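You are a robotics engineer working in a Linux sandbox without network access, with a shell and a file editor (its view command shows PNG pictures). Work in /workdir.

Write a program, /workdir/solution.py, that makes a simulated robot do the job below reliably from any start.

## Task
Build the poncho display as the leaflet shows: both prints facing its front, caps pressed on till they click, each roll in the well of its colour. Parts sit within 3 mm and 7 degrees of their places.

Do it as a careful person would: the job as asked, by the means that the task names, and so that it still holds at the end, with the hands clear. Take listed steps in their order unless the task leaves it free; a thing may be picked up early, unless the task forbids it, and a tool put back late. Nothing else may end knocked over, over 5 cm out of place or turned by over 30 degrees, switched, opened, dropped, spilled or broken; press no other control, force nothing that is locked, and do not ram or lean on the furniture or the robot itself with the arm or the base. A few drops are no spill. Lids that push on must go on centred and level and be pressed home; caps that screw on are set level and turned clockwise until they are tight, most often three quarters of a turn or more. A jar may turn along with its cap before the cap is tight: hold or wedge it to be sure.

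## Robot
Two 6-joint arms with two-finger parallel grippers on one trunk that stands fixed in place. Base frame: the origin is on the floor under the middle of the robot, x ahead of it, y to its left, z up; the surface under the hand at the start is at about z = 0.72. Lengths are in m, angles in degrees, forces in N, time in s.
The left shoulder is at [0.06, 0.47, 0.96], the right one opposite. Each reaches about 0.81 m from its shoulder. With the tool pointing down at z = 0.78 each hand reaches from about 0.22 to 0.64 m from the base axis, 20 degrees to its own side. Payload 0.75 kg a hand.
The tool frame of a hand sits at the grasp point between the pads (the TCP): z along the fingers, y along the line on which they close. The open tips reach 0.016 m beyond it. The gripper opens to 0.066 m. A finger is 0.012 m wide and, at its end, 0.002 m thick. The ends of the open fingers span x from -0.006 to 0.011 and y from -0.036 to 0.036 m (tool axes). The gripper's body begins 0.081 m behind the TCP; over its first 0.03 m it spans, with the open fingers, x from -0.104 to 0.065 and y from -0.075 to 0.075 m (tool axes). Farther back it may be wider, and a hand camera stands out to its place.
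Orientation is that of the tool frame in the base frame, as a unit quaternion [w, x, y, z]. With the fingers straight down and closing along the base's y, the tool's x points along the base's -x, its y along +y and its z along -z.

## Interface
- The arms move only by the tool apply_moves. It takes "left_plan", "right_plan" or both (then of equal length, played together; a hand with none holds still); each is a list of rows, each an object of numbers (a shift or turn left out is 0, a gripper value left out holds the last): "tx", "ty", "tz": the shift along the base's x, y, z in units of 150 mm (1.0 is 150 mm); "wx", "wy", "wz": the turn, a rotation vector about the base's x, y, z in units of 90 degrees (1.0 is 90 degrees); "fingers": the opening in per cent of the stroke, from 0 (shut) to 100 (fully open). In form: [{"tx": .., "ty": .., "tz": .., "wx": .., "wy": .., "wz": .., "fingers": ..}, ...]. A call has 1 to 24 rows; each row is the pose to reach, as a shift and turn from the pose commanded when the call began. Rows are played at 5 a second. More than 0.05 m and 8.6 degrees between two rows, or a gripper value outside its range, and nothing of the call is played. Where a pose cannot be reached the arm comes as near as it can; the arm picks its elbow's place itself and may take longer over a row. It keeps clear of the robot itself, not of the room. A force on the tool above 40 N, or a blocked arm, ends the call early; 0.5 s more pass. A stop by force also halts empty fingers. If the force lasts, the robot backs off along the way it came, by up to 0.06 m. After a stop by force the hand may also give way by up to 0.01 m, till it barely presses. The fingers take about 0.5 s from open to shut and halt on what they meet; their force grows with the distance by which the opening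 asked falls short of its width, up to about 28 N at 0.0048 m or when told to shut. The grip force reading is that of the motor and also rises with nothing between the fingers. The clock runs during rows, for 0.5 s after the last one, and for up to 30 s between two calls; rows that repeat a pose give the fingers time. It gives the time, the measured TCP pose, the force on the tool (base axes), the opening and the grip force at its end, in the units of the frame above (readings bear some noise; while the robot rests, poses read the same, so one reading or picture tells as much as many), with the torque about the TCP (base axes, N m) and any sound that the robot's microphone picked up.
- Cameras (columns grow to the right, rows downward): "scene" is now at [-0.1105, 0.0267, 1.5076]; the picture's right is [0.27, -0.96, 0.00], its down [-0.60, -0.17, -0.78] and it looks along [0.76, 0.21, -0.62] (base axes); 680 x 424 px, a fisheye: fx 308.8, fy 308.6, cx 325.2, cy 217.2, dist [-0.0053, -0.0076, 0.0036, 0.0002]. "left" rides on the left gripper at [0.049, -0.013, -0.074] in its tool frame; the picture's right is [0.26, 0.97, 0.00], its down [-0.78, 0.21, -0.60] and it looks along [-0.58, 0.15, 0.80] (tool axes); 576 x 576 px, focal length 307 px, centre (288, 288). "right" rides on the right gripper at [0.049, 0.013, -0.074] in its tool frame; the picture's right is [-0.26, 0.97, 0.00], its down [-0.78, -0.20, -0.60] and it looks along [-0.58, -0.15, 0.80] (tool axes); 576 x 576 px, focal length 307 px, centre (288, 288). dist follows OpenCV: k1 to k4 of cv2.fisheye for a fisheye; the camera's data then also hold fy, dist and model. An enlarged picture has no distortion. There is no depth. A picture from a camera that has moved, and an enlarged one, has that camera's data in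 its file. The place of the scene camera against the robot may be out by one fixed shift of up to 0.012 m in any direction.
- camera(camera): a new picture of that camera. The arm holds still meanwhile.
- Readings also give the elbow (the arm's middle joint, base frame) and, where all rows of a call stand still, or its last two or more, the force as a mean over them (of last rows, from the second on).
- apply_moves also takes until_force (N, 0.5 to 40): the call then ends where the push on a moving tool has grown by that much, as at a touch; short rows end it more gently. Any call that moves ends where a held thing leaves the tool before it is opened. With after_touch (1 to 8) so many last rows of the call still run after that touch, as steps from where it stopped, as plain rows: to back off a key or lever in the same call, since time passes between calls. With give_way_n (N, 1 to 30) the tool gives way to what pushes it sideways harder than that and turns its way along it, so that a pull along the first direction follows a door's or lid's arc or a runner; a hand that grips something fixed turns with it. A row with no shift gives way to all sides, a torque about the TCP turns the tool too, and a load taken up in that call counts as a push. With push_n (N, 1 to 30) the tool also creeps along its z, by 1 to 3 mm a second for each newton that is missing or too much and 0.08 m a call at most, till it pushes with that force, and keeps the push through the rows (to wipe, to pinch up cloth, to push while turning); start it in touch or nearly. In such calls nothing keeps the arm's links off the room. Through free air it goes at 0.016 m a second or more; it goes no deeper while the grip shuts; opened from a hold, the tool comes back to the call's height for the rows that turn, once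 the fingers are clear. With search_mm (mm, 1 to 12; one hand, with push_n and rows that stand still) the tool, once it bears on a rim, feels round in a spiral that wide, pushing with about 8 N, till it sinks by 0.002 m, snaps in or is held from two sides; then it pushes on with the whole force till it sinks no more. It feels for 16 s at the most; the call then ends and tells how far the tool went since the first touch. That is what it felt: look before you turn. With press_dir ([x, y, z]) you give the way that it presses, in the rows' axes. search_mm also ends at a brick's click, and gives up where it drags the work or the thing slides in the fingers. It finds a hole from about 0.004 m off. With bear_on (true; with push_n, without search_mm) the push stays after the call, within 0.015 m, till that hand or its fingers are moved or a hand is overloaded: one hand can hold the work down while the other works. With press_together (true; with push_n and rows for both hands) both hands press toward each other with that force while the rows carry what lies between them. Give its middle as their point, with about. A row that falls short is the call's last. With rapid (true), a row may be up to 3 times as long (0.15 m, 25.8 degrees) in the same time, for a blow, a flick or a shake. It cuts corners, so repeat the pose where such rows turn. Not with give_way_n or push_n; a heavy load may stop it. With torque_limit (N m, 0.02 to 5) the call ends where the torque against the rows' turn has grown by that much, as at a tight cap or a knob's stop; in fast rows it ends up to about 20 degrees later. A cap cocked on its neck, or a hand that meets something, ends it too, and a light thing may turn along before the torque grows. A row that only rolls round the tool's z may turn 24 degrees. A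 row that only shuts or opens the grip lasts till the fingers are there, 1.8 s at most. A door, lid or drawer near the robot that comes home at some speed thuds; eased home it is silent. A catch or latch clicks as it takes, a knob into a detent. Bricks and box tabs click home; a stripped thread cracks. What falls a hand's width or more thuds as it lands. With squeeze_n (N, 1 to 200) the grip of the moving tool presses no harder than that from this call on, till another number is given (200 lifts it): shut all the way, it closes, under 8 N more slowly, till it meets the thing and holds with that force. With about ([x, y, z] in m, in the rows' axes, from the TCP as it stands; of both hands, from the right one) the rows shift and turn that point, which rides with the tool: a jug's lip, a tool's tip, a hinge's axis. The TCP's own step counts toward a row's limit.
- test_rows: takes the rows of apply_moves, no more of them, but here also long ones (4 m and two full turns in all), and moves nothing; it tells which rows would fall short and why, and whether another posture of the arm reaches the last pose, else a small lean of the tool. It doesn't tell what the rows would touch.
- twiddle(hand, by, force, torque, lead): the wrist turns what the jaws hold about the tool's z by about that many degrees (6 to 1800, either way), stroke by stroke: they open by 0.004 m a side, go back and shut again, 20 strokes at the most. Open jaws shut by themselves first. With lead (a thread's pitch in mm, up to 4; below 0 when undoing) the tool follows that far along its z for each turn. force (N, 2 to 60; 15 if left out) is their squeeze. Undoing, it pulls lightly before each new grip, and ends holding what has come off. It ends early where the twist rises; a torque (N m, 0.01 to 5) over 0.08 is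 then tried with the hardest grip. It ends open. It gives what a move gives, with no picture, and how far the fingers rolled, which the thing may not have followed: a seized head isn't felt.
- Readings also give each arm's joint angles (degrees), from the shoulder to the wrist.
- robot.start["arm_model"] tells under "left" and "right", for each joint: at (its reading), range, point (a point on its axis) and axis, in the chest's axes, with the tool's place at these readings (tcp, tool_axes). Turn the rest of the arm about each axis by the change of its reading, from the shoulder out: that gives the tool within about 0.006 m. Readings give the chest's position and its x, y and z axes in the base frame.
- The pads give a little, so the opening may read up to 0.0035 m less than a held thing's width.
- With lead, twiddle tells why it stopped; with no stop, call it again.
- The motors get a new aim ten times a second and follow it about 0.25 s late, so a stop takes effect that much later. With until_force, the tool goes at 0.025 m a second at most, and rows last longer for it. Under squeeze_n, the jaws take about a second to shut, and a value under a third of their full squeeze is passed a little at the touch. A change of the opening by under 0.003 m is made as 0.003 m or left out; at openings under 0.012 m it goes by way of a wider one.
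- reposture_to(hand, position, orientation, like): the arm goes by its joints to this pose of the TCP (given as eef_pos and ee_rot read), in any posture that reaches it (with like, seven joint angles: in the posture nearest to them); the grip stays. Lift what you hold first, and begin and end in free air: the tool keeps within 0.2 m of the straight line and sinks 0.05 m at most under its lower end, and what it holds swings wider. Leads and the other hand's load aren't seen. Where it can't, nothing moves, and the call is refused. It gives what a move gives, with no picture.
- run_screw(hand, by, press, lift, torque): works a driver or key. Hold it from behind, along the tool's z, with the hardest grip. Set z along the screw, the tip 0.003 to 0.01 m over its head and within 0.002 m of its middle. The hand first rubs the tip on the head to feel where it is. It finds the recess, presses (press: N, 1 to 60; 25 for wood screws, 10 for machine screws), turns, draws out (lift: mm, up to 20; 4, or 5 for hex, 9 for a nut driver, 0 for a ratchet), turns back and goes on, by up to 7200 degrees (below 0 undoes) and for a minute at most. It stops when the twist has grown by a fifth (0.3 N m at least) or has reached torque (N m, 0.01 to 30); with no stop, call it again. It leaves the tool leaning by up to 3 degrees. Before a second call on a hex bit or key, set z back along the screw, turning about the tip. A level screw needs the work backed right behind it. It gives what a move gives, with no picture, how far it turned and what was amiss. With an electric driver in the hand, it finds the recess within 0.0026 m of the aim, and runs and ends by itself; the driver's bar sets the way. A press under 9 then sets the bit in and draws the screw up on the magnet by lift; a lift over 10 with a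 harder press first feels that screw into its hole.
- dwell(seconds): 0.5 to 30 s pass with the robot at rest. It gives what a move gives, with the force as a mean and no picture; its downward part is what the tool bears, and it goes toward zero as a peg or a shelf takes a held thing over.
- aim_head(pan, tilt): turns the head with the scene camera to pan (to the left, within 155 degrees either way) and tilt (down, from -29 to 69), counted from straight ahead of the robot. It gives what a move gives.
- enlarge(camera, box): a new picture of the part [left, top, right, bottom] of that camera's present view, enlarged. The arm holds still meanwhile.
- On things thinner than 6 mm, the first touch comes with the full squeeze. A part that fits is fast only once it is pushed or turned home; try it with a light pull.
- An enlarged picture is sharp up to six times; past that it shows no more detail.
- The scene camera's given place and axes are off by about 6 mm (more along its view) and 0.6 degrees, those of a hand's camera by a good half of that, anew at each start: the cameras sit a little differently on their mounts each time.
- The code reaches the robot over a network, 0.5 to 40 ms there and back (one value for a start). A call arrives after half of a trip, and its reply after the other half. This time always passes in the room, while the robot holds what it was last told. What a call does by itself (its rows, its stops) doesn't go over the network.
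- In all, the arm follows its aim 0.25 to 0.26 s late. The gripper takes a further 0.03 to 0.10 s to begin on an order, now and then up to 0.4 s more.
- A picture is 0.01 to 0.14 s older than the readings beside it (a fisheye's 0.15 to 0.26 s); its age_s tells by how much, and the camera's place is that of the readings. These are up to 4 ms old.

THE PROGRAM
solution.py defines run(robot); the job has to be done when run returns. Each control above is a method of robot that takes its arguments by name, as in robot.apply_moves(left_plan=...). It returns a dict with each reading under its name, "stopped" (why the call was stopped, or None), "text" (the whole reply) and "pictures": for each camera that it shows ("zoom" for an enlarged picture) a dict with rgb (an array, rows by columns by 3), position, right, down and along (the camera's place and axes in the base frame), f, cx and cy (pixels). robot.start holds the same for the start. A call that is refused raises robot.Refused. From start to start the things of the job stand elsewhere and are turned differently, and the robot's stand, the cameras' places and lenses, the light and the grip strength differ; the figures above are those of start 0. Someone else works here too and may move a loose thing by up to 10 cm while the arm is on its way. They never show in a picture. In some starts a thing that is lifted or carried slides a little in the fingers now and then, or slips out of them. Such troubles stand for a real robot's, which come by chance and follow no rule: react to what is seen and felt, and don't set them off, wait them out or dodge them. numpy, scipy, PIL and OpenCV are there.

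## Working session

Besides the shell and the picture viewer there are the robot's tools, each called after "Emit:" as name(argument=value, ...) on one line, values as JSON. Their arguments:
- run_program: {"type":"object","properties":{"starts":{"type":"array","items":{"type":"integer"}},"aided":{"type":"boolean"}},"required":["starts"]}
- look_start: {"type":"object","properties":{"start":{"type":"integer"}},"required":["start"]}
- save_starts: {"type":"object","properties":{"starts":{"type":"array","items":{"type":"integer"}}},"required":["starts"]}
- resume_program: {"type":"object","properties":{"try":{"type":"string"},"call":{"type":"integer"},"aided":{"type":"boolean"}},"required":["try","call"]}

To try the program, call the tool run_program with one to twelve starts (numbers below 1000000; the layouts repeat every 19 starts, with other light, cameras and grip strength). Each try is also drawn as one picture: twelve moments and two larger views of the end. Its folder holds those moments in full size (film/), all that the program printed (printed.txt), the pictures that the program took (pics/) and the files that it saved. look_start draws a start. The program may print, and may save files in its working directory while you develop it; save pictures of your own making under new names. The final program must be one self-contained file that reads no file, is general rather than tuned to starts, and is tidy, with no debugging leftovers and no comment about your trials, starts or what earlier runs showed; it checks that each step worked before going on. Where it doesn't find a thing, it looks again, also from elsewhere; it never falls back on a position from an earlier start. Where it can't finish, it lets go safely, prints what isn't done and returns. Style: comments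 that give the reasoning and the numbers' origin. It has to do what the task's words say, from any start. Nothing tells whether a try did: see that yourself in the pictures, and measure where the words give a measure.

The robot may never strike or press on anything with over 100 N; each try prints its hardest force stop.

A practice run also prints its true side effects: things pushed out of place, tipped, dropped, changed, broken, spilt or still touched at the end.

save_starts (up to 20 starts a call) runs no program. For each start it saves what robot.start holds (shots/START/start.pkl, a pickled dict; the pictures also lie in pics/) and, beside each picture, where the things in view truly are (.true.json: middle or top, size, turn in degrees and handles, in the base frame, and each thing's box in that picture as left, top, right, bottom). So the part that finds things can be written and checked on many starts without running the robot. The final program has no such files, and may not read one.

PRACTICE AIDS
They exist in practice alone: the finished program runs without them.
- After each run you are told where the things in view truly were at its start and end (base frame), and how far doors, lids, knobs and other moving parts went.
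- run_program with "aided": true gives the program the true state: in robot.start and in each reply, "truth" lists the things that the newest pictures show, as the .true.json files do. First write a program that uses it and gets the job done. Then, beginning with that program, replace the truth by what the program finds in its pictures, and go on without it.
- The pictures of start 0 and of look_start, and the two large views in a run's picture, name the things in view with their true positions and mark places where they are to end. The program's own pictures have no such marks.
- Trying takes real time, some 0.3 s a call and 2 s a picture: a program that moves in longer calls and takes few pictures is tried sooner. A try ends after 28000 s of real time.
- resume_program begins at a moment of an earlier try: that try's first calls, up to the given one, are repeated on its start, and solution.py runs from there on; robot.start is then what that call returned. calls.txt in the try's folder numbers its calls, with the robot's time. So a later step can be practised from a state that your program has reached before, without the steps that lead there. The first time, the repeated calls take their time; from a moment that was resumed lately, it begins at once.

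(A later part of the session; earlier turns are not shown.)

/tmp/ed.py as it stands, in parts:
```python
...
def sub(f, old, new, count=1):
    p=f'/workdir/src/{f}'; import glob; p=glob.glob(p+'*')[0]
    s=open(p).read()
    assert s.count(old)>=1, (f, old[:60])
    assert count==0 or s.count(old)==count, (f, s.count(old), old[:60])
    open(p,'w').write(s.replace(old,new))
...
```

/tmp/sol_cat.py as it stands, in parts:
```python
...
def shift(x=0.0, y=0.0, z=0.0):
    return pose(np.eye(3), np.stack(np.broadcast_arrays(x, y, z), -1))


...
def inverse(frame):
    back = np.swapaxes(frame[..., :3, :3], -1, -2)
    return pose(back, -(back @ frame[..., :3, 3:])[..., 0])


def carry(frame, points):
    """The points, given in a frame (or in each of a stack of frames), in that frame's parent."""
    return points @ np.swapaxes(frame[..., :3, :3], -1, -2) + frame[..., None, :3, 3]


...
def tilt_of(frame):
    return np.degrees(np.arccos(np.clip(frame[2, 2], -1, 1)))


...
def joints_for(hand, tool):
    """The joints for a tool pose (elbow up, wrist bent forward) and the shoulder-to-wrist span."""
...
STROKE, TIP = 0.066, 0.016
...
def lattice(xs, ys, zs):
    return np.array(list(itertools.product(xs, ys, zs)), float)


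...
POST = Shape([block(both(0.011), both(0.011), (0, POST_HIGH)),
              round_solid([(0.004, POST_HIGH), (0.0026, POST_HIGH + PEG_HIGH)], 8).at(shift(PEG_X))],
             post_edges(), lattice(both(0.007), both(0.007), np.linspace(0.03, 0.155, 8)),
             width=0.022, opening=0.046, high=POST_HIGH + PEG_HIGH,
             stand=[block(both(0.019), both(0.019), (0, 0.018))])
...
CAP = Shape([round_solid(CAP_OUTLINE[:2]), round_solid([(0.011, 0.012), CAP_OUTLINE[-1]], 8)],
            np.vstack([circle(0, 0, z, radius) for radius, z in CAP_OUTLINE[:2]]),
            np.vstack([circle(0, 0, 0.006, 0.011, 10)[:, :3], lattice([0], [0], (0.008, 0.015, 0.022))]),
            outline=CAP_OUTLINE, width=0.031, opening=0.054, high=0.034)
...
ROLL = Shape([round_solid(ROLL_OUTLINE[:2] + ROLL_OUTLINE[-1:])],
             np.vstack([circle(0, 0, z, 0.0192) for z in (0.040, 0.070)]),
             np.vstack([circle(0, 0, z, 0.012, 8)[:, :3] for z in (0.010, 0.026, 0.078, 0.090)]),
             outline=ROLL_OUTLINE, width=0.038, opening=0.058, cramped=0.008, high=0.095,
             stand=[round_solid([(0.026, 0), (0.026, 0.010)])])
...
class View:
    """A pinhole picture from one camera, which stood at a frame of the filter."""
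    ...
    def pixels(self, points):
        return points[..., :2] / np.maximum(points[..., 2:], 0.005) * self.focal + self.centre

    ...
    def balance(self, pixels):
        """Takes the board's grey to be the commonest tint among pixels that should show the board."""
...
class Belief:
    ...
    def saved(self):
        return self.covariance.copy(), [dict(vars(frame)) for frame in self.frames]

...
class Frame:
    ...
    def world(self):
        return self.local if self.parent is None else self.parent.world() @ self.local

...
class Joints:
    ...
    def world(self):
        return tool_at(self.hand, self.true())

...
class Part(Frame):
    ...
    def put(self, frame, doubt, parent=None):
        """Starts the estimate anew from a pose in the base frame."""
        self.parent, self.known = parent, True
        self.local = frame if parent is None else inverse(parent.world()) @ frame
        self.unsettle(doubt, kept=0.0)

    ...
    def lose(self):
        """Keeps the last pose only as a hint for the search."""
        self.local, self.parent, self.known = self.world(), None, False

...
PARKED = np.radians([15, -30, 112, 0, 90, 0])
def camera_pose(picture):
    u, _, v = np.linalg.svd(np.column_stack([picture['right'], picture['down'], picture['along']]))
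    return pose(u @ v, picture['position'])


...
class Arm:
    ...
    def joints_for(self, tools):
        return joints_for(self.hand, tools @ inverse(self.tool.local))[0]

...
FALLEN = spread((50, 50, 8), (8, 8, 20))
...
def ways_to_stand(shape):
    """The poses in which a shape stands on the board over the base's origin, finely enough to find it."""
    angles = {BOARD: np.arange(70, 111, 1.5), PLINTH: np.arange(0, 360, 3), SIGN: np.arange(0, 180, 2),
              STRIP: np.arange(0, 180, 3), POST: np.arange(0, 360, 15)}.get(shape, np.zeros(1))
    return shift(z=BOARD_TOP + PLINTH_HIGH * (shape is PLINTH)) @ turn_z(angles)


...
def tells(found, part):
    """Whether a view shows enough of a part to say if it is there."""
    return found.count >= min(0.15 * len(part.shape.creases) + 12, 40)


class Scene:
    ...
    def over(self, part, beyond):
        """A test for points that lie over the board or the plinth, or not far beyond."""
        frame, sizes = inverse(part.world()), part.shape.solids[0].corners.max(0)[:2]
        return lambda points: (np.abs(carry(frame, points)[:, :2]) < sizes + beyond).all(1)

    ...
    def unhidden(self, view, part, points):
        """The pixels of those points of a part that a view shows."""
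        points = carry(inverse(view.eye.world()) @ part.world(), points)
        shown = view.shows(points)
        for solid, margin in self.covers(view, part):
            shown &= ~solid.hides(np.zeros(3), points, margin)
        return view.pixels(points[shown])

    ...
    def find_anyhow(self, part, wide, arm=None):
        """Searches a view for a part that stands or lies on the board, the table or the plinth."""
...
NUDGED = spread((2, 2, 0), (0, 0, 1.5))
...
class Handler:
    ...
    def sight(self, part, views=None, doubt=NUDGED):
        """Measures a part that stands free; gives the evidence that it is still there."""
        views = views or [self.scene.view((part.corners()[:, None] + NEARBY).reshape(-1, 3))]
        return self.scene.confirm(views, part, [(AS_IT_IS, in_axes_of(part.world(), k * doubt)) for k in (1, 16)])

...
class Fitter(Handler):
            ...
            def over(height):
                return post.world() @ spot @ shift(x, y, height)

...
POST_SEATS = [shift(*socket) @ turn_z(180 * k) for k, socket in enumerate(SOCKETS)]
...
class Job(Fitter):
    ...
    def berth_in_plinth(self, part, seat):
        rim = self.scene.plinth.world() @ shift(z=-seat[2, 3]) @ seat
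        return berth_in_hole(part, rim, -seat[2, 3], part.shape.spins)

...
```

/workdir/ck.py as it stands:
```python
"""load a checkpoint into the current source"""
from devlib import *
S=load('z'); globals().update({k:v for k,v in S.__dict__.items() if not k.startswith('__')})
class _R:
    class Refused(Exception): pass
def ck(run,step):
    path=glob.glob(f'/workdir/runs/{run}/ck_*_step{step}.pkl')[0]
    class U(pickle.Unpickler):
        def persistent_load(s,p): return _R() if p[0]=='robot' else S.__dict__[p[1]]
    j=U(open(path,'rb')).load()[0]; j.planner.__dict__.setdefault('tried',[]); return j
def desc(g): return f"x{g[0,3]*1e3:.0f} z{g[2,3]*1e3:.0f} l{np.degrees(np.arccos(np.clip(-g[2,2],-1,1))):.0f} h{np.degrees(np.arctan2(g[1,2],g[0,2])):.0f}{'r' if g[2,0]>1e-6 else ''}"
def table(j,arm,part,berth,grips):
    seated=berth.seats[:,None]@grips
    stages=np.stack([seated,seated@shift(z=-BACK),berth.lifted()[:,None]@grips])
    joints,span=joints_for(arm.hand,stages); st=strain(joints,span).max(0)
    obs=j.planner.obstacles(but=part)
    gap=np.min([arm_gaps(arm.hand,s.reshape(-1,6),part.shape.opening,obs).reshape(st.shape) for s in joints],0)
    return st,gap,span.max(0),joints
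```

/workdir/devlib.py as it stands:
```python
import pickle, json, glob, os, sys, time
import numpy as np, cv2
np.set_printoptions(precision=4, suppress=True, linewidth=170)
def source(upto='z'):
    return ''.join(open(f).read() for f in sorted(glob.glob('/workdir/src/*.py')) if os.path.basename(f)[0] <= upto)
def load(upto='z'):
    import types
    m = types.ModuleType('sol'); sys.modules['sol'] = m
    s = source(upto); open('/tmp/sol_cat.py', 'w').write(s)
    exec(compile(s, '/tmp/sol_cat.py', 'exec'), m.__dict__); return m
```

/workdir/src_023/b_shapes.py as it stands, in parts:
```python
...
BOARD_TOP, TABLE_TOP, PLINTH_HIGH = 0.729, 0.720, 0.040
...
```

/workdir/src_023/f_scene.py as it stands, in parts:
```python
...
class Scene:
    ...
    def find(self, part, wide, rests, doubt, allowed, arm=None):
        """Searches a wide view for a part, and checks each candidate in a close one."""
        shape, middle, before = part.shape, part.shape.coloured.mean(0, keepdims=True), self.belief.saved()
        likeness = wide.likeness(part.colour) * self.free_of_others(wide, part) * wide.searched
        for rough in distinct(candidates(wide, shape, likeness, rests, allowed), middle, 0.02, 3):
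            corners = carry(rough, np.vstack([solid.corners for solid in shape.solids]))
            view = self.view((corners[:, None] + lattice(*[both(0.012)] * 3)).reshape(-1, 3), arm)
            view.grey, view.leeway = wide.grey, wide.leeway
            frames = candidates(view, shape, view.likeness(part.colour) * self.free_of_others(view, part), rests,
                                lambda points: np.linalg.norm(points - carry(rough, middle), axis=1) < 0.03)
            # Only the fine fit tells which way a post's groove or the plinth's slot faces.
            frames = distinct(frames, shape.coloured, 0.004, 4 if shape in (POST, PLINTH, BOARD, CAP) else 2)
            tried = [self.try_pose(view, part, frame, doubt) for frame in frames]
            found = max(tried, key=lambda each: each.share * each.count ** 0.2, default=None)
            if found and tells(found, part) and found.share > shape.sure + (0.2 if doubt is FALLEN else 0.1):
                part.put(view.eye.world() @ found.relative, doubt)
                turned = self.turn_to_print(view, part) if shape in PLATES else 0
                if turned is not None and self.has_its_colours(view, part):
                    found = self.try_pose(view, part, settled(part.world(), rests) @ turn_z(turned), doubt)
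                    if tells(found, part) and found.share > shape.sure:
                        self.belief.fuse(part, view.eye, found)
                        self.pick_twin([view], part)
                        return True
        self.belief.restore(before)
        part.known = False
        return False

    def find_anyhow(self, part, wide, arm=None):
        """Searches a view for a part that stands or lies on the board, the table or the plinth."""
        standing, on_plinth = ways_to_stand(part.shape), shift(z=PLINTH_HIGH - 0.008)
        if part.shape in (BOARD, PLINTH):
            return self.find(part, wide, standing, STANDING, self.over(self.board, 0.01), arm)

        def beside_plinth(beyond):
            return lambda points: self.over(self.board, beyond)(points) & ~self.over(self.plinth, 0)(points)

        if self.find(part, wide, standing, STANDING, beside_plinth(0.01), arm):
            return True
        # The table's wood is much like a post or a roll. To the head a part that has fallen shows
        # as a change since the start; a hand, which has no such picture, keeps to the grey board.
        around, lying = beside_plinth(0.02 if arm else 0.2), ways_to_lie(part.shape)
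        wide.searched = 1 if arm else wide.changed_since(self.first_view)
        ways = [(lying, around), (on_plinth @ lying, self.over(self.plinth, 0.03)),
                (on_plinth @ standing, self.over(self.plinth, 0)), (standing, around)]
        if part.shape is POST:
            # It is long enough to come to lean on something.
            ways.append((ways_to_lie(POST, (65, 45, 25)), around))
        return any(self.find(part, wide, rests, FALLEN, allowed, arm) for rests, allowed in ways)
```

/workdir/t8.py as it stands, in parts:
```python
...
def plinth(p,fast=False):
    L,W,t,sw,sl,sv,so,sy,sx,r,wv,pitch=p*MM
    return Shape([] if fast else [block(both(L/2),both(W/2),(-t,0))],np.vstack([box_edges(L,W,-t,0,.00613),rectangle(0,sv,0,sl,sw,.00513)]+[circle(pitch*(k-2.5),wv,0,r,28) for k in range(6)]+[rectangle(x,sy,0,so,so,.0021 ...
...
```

View /workdir/pics/m.png

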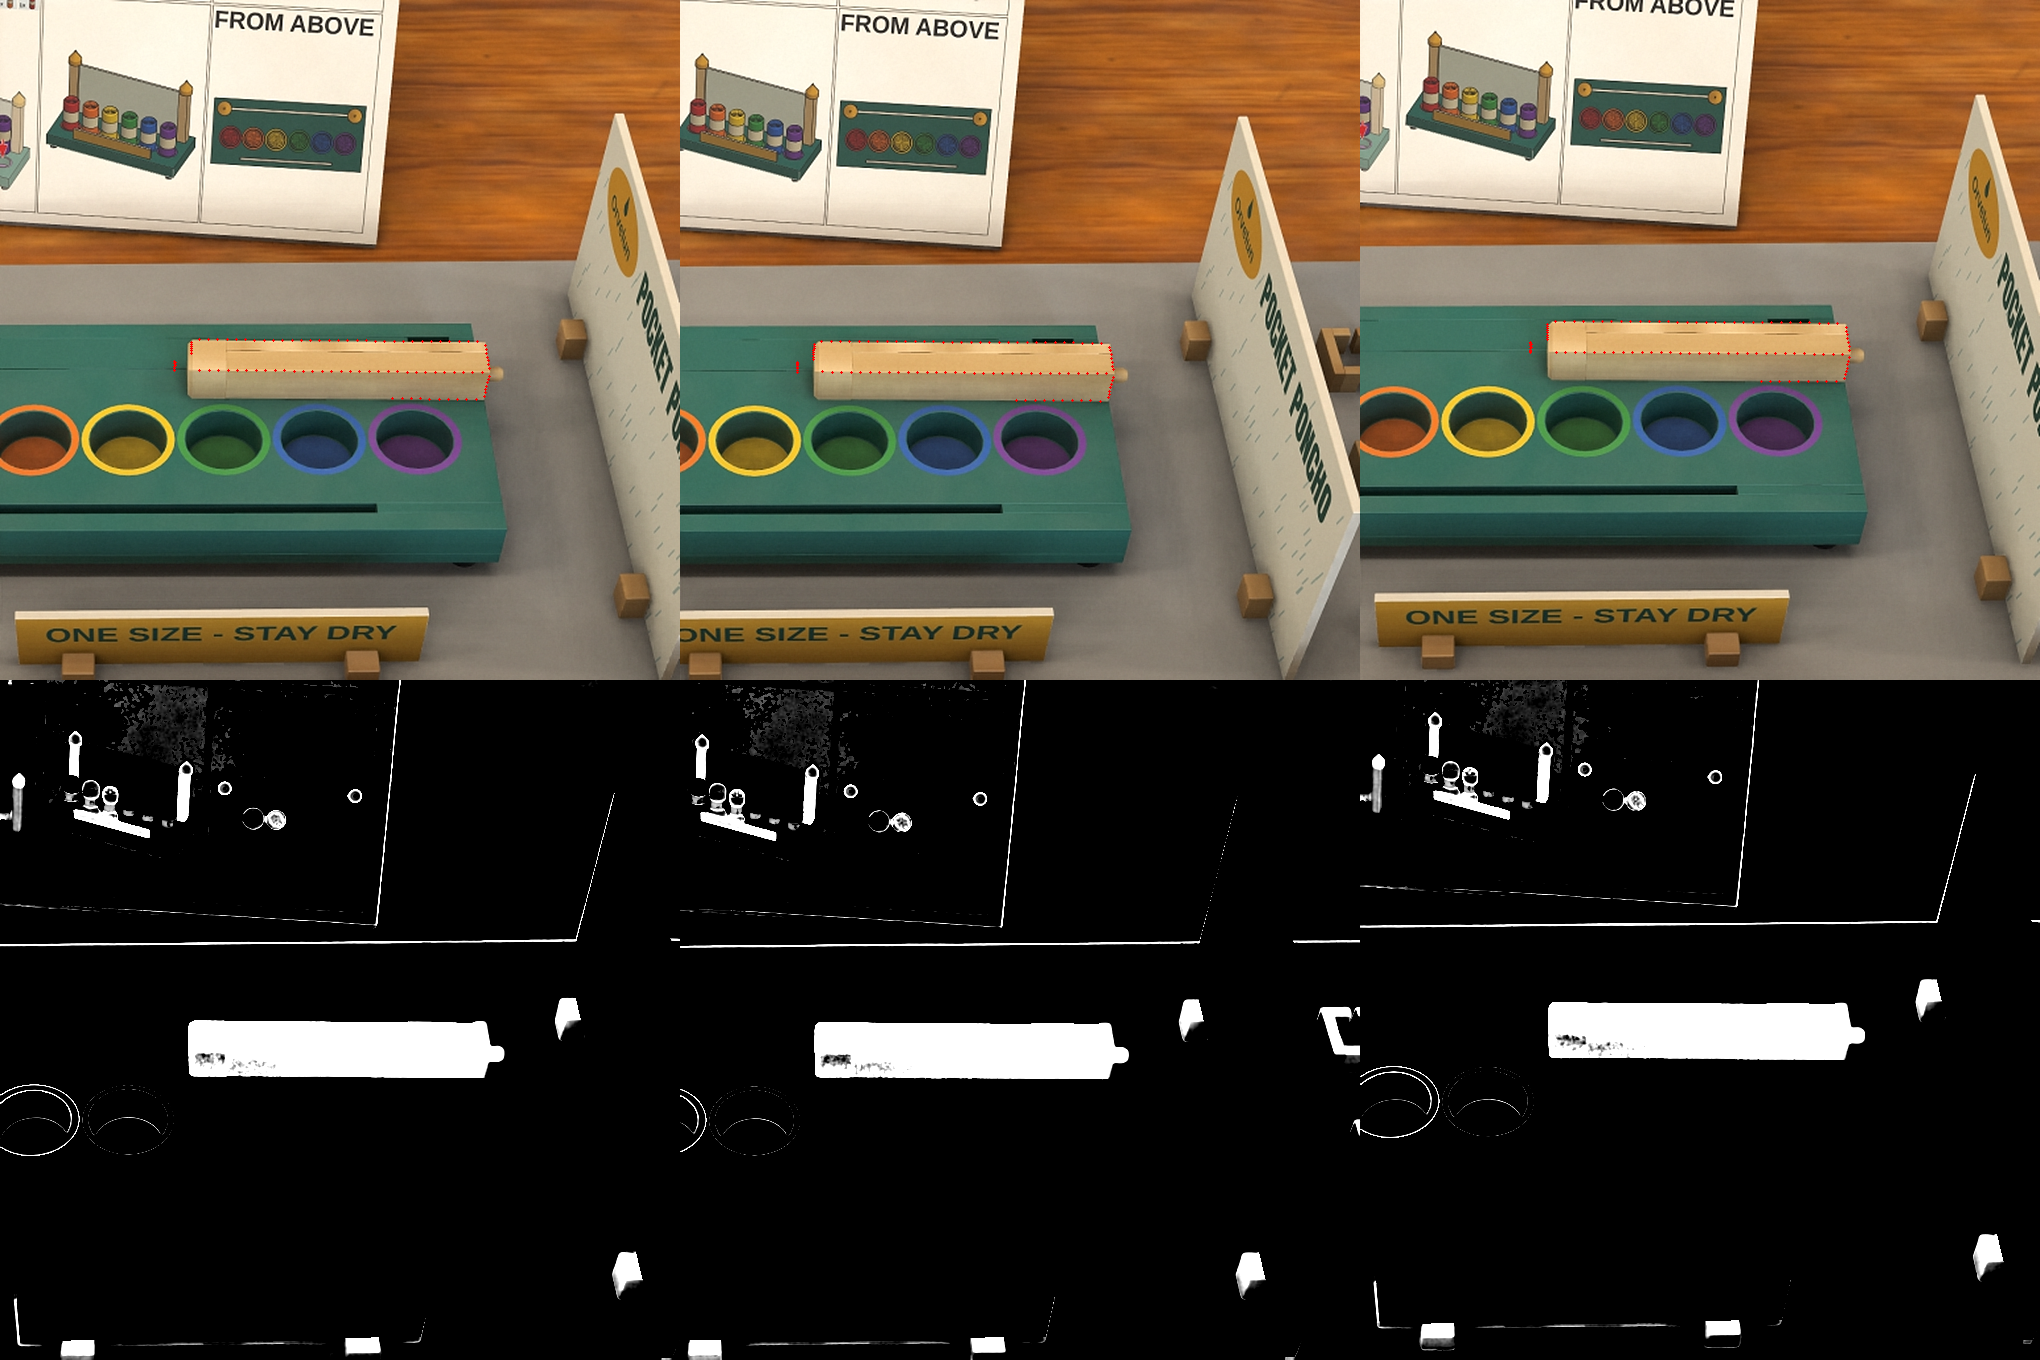

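```bash
cd /workdir; cat > /tmp/t232.py <<'E'
import sys; sys.path.insert(0,'/workdir')
from ck import *
from PIL import Image
j=ck('025_start232',5); sc=j.scene
def V(n):
    p=json.load(open(f'/workdir/runs/024_start232/pics/{n:03d}_zoom.json')); p['rgb']=np.array(Image.open(f'/workdir/runs/024_start232/pics/{n:03d}_zoom.png').convert('RGB')); return View(p,sc.eye)
for a in sc.arms: a.joints.reading=PARKED.copy()
wide=V(164); frame=sc.board.world()
points = carry(frame, lattice(np.linspace(-0.38, 0.38, 77), np.linspace(-0.14, 0.14, 29), [0]))
wide.balance(wide.pixels(carry(inverse(wide.eye.world()), points))); wide.leeway=.7
print('before',sc.plinth.world()[:3,3], sc.board.world()[:3,3])
print('plinth',j.sight(sc.plinth,[V(163)],NUDGED*4), sc.plinth.world()[:3,3], sc.board.world()[:3,3])
post=max(sc.posts,key=lambda p:p.world()[0,3]); post.lose()
for n in (165,166,167,168):
    v=V(n); print(n,v.focal,v.centre)
def view(points,arm=None):
    print('  zoom at',(points.mean(0)*1e3).round(), (np.ptp(points,axis=0)*1e3).round()); return V(166)
sc.view=view
_tp=sc.try_pose
def tp(view,part,frame,doubt):
    m=_tp(view,part,frame,doubt); w=view.eye.world()@m.relative
    print('     ',(frame[:3,3]*1e3).round(),round(tilt_of(frame)),'->',(w[:3,3]*1e3).round(),round(tilt_of(w)),m.count,round(m.share,2)); return m
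sc.try_pose=tp
_f=sc.find
def f(*a): print('way',round(tilt_of(a[2][0])),a[2][0][2,3].round(3)); return _f(*a)
sc.find=f
print(sc.find_anyhow(post,wide), post.world()[:3,3])
E
python3 /tmp/t232.py
```

```text
before [ 0.4884 -0.0003  0.7691] [ 0.4936 -0.0383  0.7289]
plinth -3.13571180633961 [ 0.4884 -0.0003  0.7691] [ 0.4936 -0.0383  0.7289]
165 1774.0 [130.1 447.9]
166 1761.6 [ 76.5 448.4]
167 1771.9 [221.  557.5]
168 1778.1 [130.  429.9]
way 0 0.729
  zoom at [ 599. -129.  864.] [ 54.  54. 191.]
  zoom at [ 525. -175.  864.] [ 46.  46. 191.]
      [ 529. -170.  729.] 0 -> [ 532. -172.  729.] 0 145 0.08
      [ 529. -170.  729.] 0 -> [ 532. -172.  729.] 0 143 0.07
      [ 529. -166.  729.] 0 -> [ 529. -174.  729.] 1 148 0.15
      [ 529. -166.  729.] 0 -> [ 528. -173.  729.] 0 146 0.08
  zoom at [ 563. -116.  864.] [ 46.  46. 191.]
      [ 535. -126.  729.] 0 -> [ 535. -130.  729.] 0 130 0.17
      [ 549. -127.  729.] 0 -> [ 559. -131.  729.] 0 106 0.21
      [ 556. -118.  729.] 0 -> [ 556. -118.  729.] 0 130 0.07
      [ 556. -118.  729.] 0 -> [ 562. -121.  729.] 0 127 0.09
way 90 0.74
  zoom at [567. -55. 741.] [ 52. 191.  46.]
      [ 561. -193.  740.] 90 -> [ 559. -192.  744.] 91 25 0.84
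      [ 565. -184.  740.] 90 -> [ 561. -193.  742.] 91 25 0.84
      [ 561. -179.  740.] 90 -> [ 561. -199.  716.] 104 38 0.6
      [ 558. -214.  740.] 90 -> [ 553. -191.  750.] 104 30 0.62
  zoom at [564. -92. 741.] [ 52. 191.  46.]
      [ 558. -214.  740.] 90 -> [ 553. -191.  750.] 104 30 0.62
      [ 561. -203.  740.] 90 -> [ 562. -193.  741.] 91 25 0.83
      [ 565. -206.  740.] 90 -> [ 566. -195.  737.] 92 25 0.83
      [ 558. -225.  740.] 90 -> [ 557. -227.  746.] 88 128 0.39
  zoom at [564. -17. 741.] [ 52. 191.  46.]
      [ 561. -181.  740.] 90 -> [ 557. -192.  746.] 91 25 0.71
      [ 565. -174.  740.] 90 -> [ 568. -181.  756.] 83 127 0.26
      [ 558. -177.  740.] 90 -> [ 553. -191.  750.] 91 25 0.85
      [ 565. -167.  740.] 90 -> [ 565. -167.  740.] 90 0 0.0
way 90 0.772
  zoom at [537. -50. 773.] [ 52. 191.  46.]
      [ 531. -183.  772.] 90 -> [ 534. -185.  770.] 90 93 0.96
      [ 529. -191.  772.] 90 -> [ 535. -185.  770.] 90 96 0.94
      [ 533. -184.  772.] 90 -> [ 532. -184.  773.] 88 121 0.81
      [ 531. -177.  772.] 90 -> [ 526. -183.  778.] 90 97 0.86
      [ 534. -185.  772.] 90 -> [ 534. -185.  770.] 91 89 0.91
True [ 0.5344 -0.1853  0.7697]
```

```bash
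cd /workdir; cat > /tmp/t232b.py <<'E'
import sys; sys.path.insert(0,'/workdir')
from ck import *
from PIL import Image
j=ck('025_start232',6); sc=j.scene
def P(n):
    p=json.load(open(f'/workdir/runs/024_start232/pics/{n:03d}_zoom.json')); p['rgb']=np.array(Image.open(f'/workdir/runs/024_start232/pics/{n:03d}_zoom.png').convert('RGB')); return p
def bal(wide):
    points = carry(sc.board.world(), lattice(np.linspace(-0.38, 0.38, 77), np.linspace(-0.14, 0.14, 29), [0]))
    wide.balance(wide.pixels(carry(inverse(wide.eye.world()), points))); wide.leeway=.7; return wide
for a in sc.arms: a.joints.reading=PARKED.copy()
sc.plinth.put(shift(.003,-.006)@sc.plinth.world(),NUDGED*4)
print('plinth',j.sight(sc.plinth,[View(P(239),sc.eye)],NUDGED*4), sc.plinth.world()[:3,3])
post=[p for p in sc.posts if p not in j.seats][0]; post.lose()
_tp=sc.try_pose
def tp(view,part,frame,doubt):
    m=_tp(view,part,frame,doubt); w=view.eye.world()@m.relative
    if m.share>.6: print('     ',(frame[:3,3]*1e3).round(),round(tilt_of(frame)),'->',(w[:3,3]*1e3).round(),round(tilt_of(w)),m.count,round(m.share,2))
    return m
sc.try_pose=tp
_f=sc.find
def f(*a): print('way',round(tilt_of(a[2][0])),a[2][0][2,3].round(3)); return _f(*a)
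sc.find=f
b=sc.belief.saved()
sc.view=lambda points,arm=None: View(P(241),sc.eye)
print(sc.find_anyhow(post,bal(View(P(237),sc.eye))), post.world()[:3,3], tilt_of(post.world()))
leg=j.planner.leg(post,j.berth_in_plinth(post,POST_SEATS[0])); print('cost',leg.cost)
arm=sc.arms[1]
for wide,zs in ((225,[226]),(244,[246,248]),(267,[275])):
  for z in zs:
    post.lose()
    tool=camera_pose(P(wide))@inverse(arm.eye.local); arm.joints.reading=joints_for('right',tool)[0]; arm.width=STROKE
    sc.view=lambda points,a=None: View(P(z),arm.eye)
    r=sc.find_anyhow(post,bal(View(P(wide),arm.eye)),arm)
    print('HAND',wide,z,r,post.world()[:3,3],tilt_of(post.world()), len(sc.unhidden(View(P(z),arm.eye),post,POST.coloured)))
E
python3 /tmp/t232b.py; python3 -c "
from ck import *
print(len(POST.creases),len(POST.coloured),len(ROLL.creases),len(CAP.creases))"
```

```text
plinth 32.216206624088635 [ 0.4988 -0.0168  0.769 ]
way 0 0.729
way 90 0.74
      [ 561. -192.  740.] 90 -> [ 561. -191.  743.] 91 15 0.93
      [ 561. -213.  740.] 90 -> [ 562. -194.  743.] 103 21 0.62
way 90 0.772
      [ 531. -183.  772.] 90 -> [ 528. -182.  778.] 90 96 0.86
      [ 531. -189.  772.] 90 -> [ 537. -184.  769.] 90 87 0.96
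      [ 531. -178.  772.] 90 -> [ 528. -182.  778.] 90 96 0.86
      [ 538. -186.  772.] 90 -> [ 538. -184.  768.] 90 87 0.88
      [ 537. -184.  772.] 90 -> [ 537. -184.  768.] 90 84 0.9
True [ 0.5377 -0.1844  0.7679] 90.05291687648852
cost inf
way 0 0.729
      [ 325. -118.  729.] 0 -> [ 326. -118.  729.] 0 123 0.67
      [ 333. -123.  729.] 0 -> [ 330. -120.  729.] 0 126 0.68
HAND 225 226 True [ 0.3292 -0.1198  0.7289] 0.07016034049901755 28
way 0 0.729
way 90 0.74
way 90 0.772
way 0 0.761
way 0 0.729
way 65 0.739
HAND 244 246 False [ 0.3292 -0.1198  0.7289] 0.07016034049901755 32
way 0 0.729
      [ 314. -113.  729.] 0 -> [ 310. -109.  729.] 0 135 0.65
HAND 244 248 True [ 0.3093 -0.1082  0.7289] 0.21122812909240596 29
way 0 0.729
way 90 0.74
way 90 0.772
      [ 523. -176.  772.] 90 -> [ 522. -179.  779.] 90 106 0.86
      [ 518. -166.  772.] 90 -> [ 519. -171.  773.] 91 99 0.74
      [ 520. -172.  772.] 90 -> [ 522. -178.  778.] 90 107 0.86
      [ 525. -191.  772.] 90 -> [ 521. -186.  779.] 80 83 0.62
      [ 522. -179.  772.] 90 -> [ 522. -180.  778.] 89 101 0.81
HAND 267 275 True [ 0.5228 -0.1793  0.7802] 90.42169330705127 32
276 32 72 72
```

```bash
cd /workdir; grep -n "sure" src/b_shapes.py; cat /tmp/ed.py; python3 - <<'E'
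import sys; sys.path.insert(0,'/tmp')
from ed import *
sub('f',"""            if found and tells(found, part) and found.share > shape.sure + (0.2 if doubt is FALLEN else 0.1):
""","""            # Where there are more poses to try, or a hand sees the floor as well, more edges agree by chance.
            least = max(shape.sure + 0.1, 0.7 if doubt is FALLEN or arm else 0)
            if found and tells(found, part) and found.share > least:
""")
sub('f',"standing, on_plinth = ways_to_stand(part.shape), shift(z=PLINTH_HIGH - 0.008)","standing = ways_to_stand(part.shape)")
sub('f',"""        ways = [(lying, around), (on_plinth @ lying, self.over(self.plinth, 0.03)),
                (on_plinth @ standing, self.over(self.plinth, 0)), (standing, around)]
""","""        # One that stands on the plinth may be on its top or partway down a hole.
        ways = [(lying, around), (shift(z=PLINTH_HIGH) @ lying, self.over(self.plinth, 0.03)),
                (shift(z=PLINTH_HIGH - 0.008) @ standing, self.over(self.plinth, 0)), (standing, around)]
""")
E
python3 /tmp/t232b.py
```

```text
5:# All sizes are measured on the parts. The board's top is the floor that everything stands on.
77:    sure: float = 0.5               # the share of its edges that a picture has to show
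130:    sure=0.75)      # a shift by one well leaves two thirds of its edges in place
import sys
def sub(f, old, new, count=1):
    p=f'/workdir/src/{f}'; import glob; p=glob.glob(p+'*')[0]
    s=open(p).read()
    assert s.count(old)>=1, (f, old[:60])
    assert count==0 or s.count(old)==count, (f, s.count(old), old[:60])
    open(p,'w').write(s.replace(old,new))
def between_(f, start, end, new):
    import glob; p=glob.glob(f'/workdir/src/{f}*')[0]; s=open(p).read()
    assert s.count(start)==1,(f,start,s.count(start))
    a=s.index(start); b=s.index(end,a) if end else len(s)
    open(p,'w').write(s[:a]+new+s[b:])
plinth 32.216206624088635 [ 0.4988 -0.0168  0.769 ]
way 0 0.729
way 90 0.74
      [ 561. -192.  740.] 90 -> [ 561. -191.  743.] 91 15 0.93
      [ 561. -213.  740.] 90 -> [ 562. -194.  743.] 103 21 0.62
way 90 0.78
      [ 524. -180.  780.] 90 -> [ 526. -181.  780.] 91 106 0.87
      [ 524. -193.  780.] 90 -> [ 527. -181.  780.] 91 103 0.87
      [ 530. -190.  780.] 90 -> [ 536. -184.  770.] 90 90 0.95
      [ 524. -174.  780.] 90 -> [ 526. -181.  780.] 90 106 0.87
      [ 536. -184.  780.] 90 -> [ 529. -182.  777.] 89 94 0.85
True [ 0.5294 -0.0235  0.7774] 89.58539677378603
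cost 12.046093145434002
way 0 0.729
      [ 325. -118.  729.] 0 -> [ 327. -118.  729.] 0 122 0.68
      [ 333. -123.  729.] 0 -> [ 330. -120.  729.] 0 126 0.68
      [ 325. -118.  729.] 0 -> [ 327. -118.  729.] 0 122 0.68
      [ 333. -123.  729.] 0 -> [ 330. -120.  729.] 0 126 0.68
way 90 0.74
way 90 0.78
way 0 0.761
way 0 0.729
way 65 0.739
HAND 225 226 False [ 0.5294 -0.0235  0.7774] 89.58539677378603 0
way 0 0.729
way 90 0.74
way 90 0.78
way 0 0.761
way 0 0.729
way 65 0.739
HAND 244 246 False [ 0.5294 -0.0235  0.7774] 89.58539677378603 0
way 0 0.729
      [ 314. -113.  729.] 0 -> [ 310. -109.  729.] 0 135 0.65
way 90 0.74
way 90 0.78
way 0 0.761
way 0 0.729
way 65 0.739
HAND 244 248 False [ 0.5294 -0.0235  0.7774] 89.58539677378603 0
way 0 0.729
way 90 0.74
way 90 0.78
      [ 525. -180.  780.] 90 -> [ 523. -179.  780.] 90 97 0.9
      [ 521. -168.  780.] 90 -> [ 524. -168.  787.] 97 116 0.69
      [ 520. -202.  780.] 90 -> [ 524. -199.  785.] 76 115 0.61
      [ 525. -176.  780.] 90 -> [ 523. -179.  780.] 90 109 0.86
      [ 523. -179.  780.] 90 -> [ 523. -179.  780.] 90 111 0.85
HAND 267 275 True [ 0.5229 -0.1793  0.7806] 90.48205181315738 32
```

```bash
cd /workdir && ls && cat build.sh && cmp solution.py final_023.py && echo same && diff -r src src_023; cat x3.py
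```

```text
__pycache__
a1.py
a10.py
a11.py
a12.py
a13.py
a14.py
a15.py
a2.py
a5.py
a6.py
a7.py
a8.py
a9.py
build.sh
cal.pkl
ck.py
col.py
col2.py
col3.py
col4.py
col5.py
dev.py
devlib.py
drop.py
dry.py
e1.py
e2.py
e3.py
e4.py
e5.py
explib.py
fake.py
final_023.py
held.py
held2.py
held3.py
held4.py
held5.py
held6.py
held_data.py
kin.py
lg.sh
mont.py
pics
plot.py
rect.py
rep.py
runs
shots
solution.py
src
src_013
src_014
src_015
src_016
src_019
src_020
src_021
src_022
src_023
start0
t1.py
t10.py
t11.py
t2.py
t3.py
t4.py
t5.py
t6.py
t7.py
t8.py
t9.py
use.sh
vis0.py
x1.py
x2.py
x3.py
#!/bin/sh
# build.sh            -> final program;   build.sh X.py -> with dev hooks and experiment X.py
cd /workdir
if [ -z "$1" ]; then cat src/*.py > solution.py; else cat src/*.py dev.py "$1" > solution.py; fi
python3 -m py_compile solution.py && wc -l solution.py
same
diff -r src/f_scene.py src_023/f_scene.py
279,281c279
<             # Where there are more poses to try, or a hand sees the floor as well, more edges agree by chance.
<             least = max(shape.sure + 0.1, 0.7 if doubt is FALLEN or arm else 0)
<             if found and tells(found, part) and found.share > least:
---
>             if found and tells(found, part) and found.share > shape.sure + (0.2 if doubt is FALLEN else 0.1):
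296c294
<         standing = ways_to_stand(part.shape)
---
>         standing, on_plinth = ways_to_stand(part.shape), shift(z=PLINTH_HIGH - 0.008)
309,311c307,308
<         # One that stands on the plinth may be on its top or partway down a hole.
<         ways = [(lying, around), (shift(z=PLINTH_HIGH) @ lying, self.over(self.plinth, 0.03)),
<                 (shift(z=PLINTH_HIGH - 0.008) @ standing, self.over(self.plinth, 0)), (standing, around)]
---
>         ways = [(lying, around), (on_plinth @ lying, self.over(self.plinth, 0.03)),
>                 (on_plinth @ standing, self.over(self.plinth, 0)), (standing, around)]
STOP = 7
```

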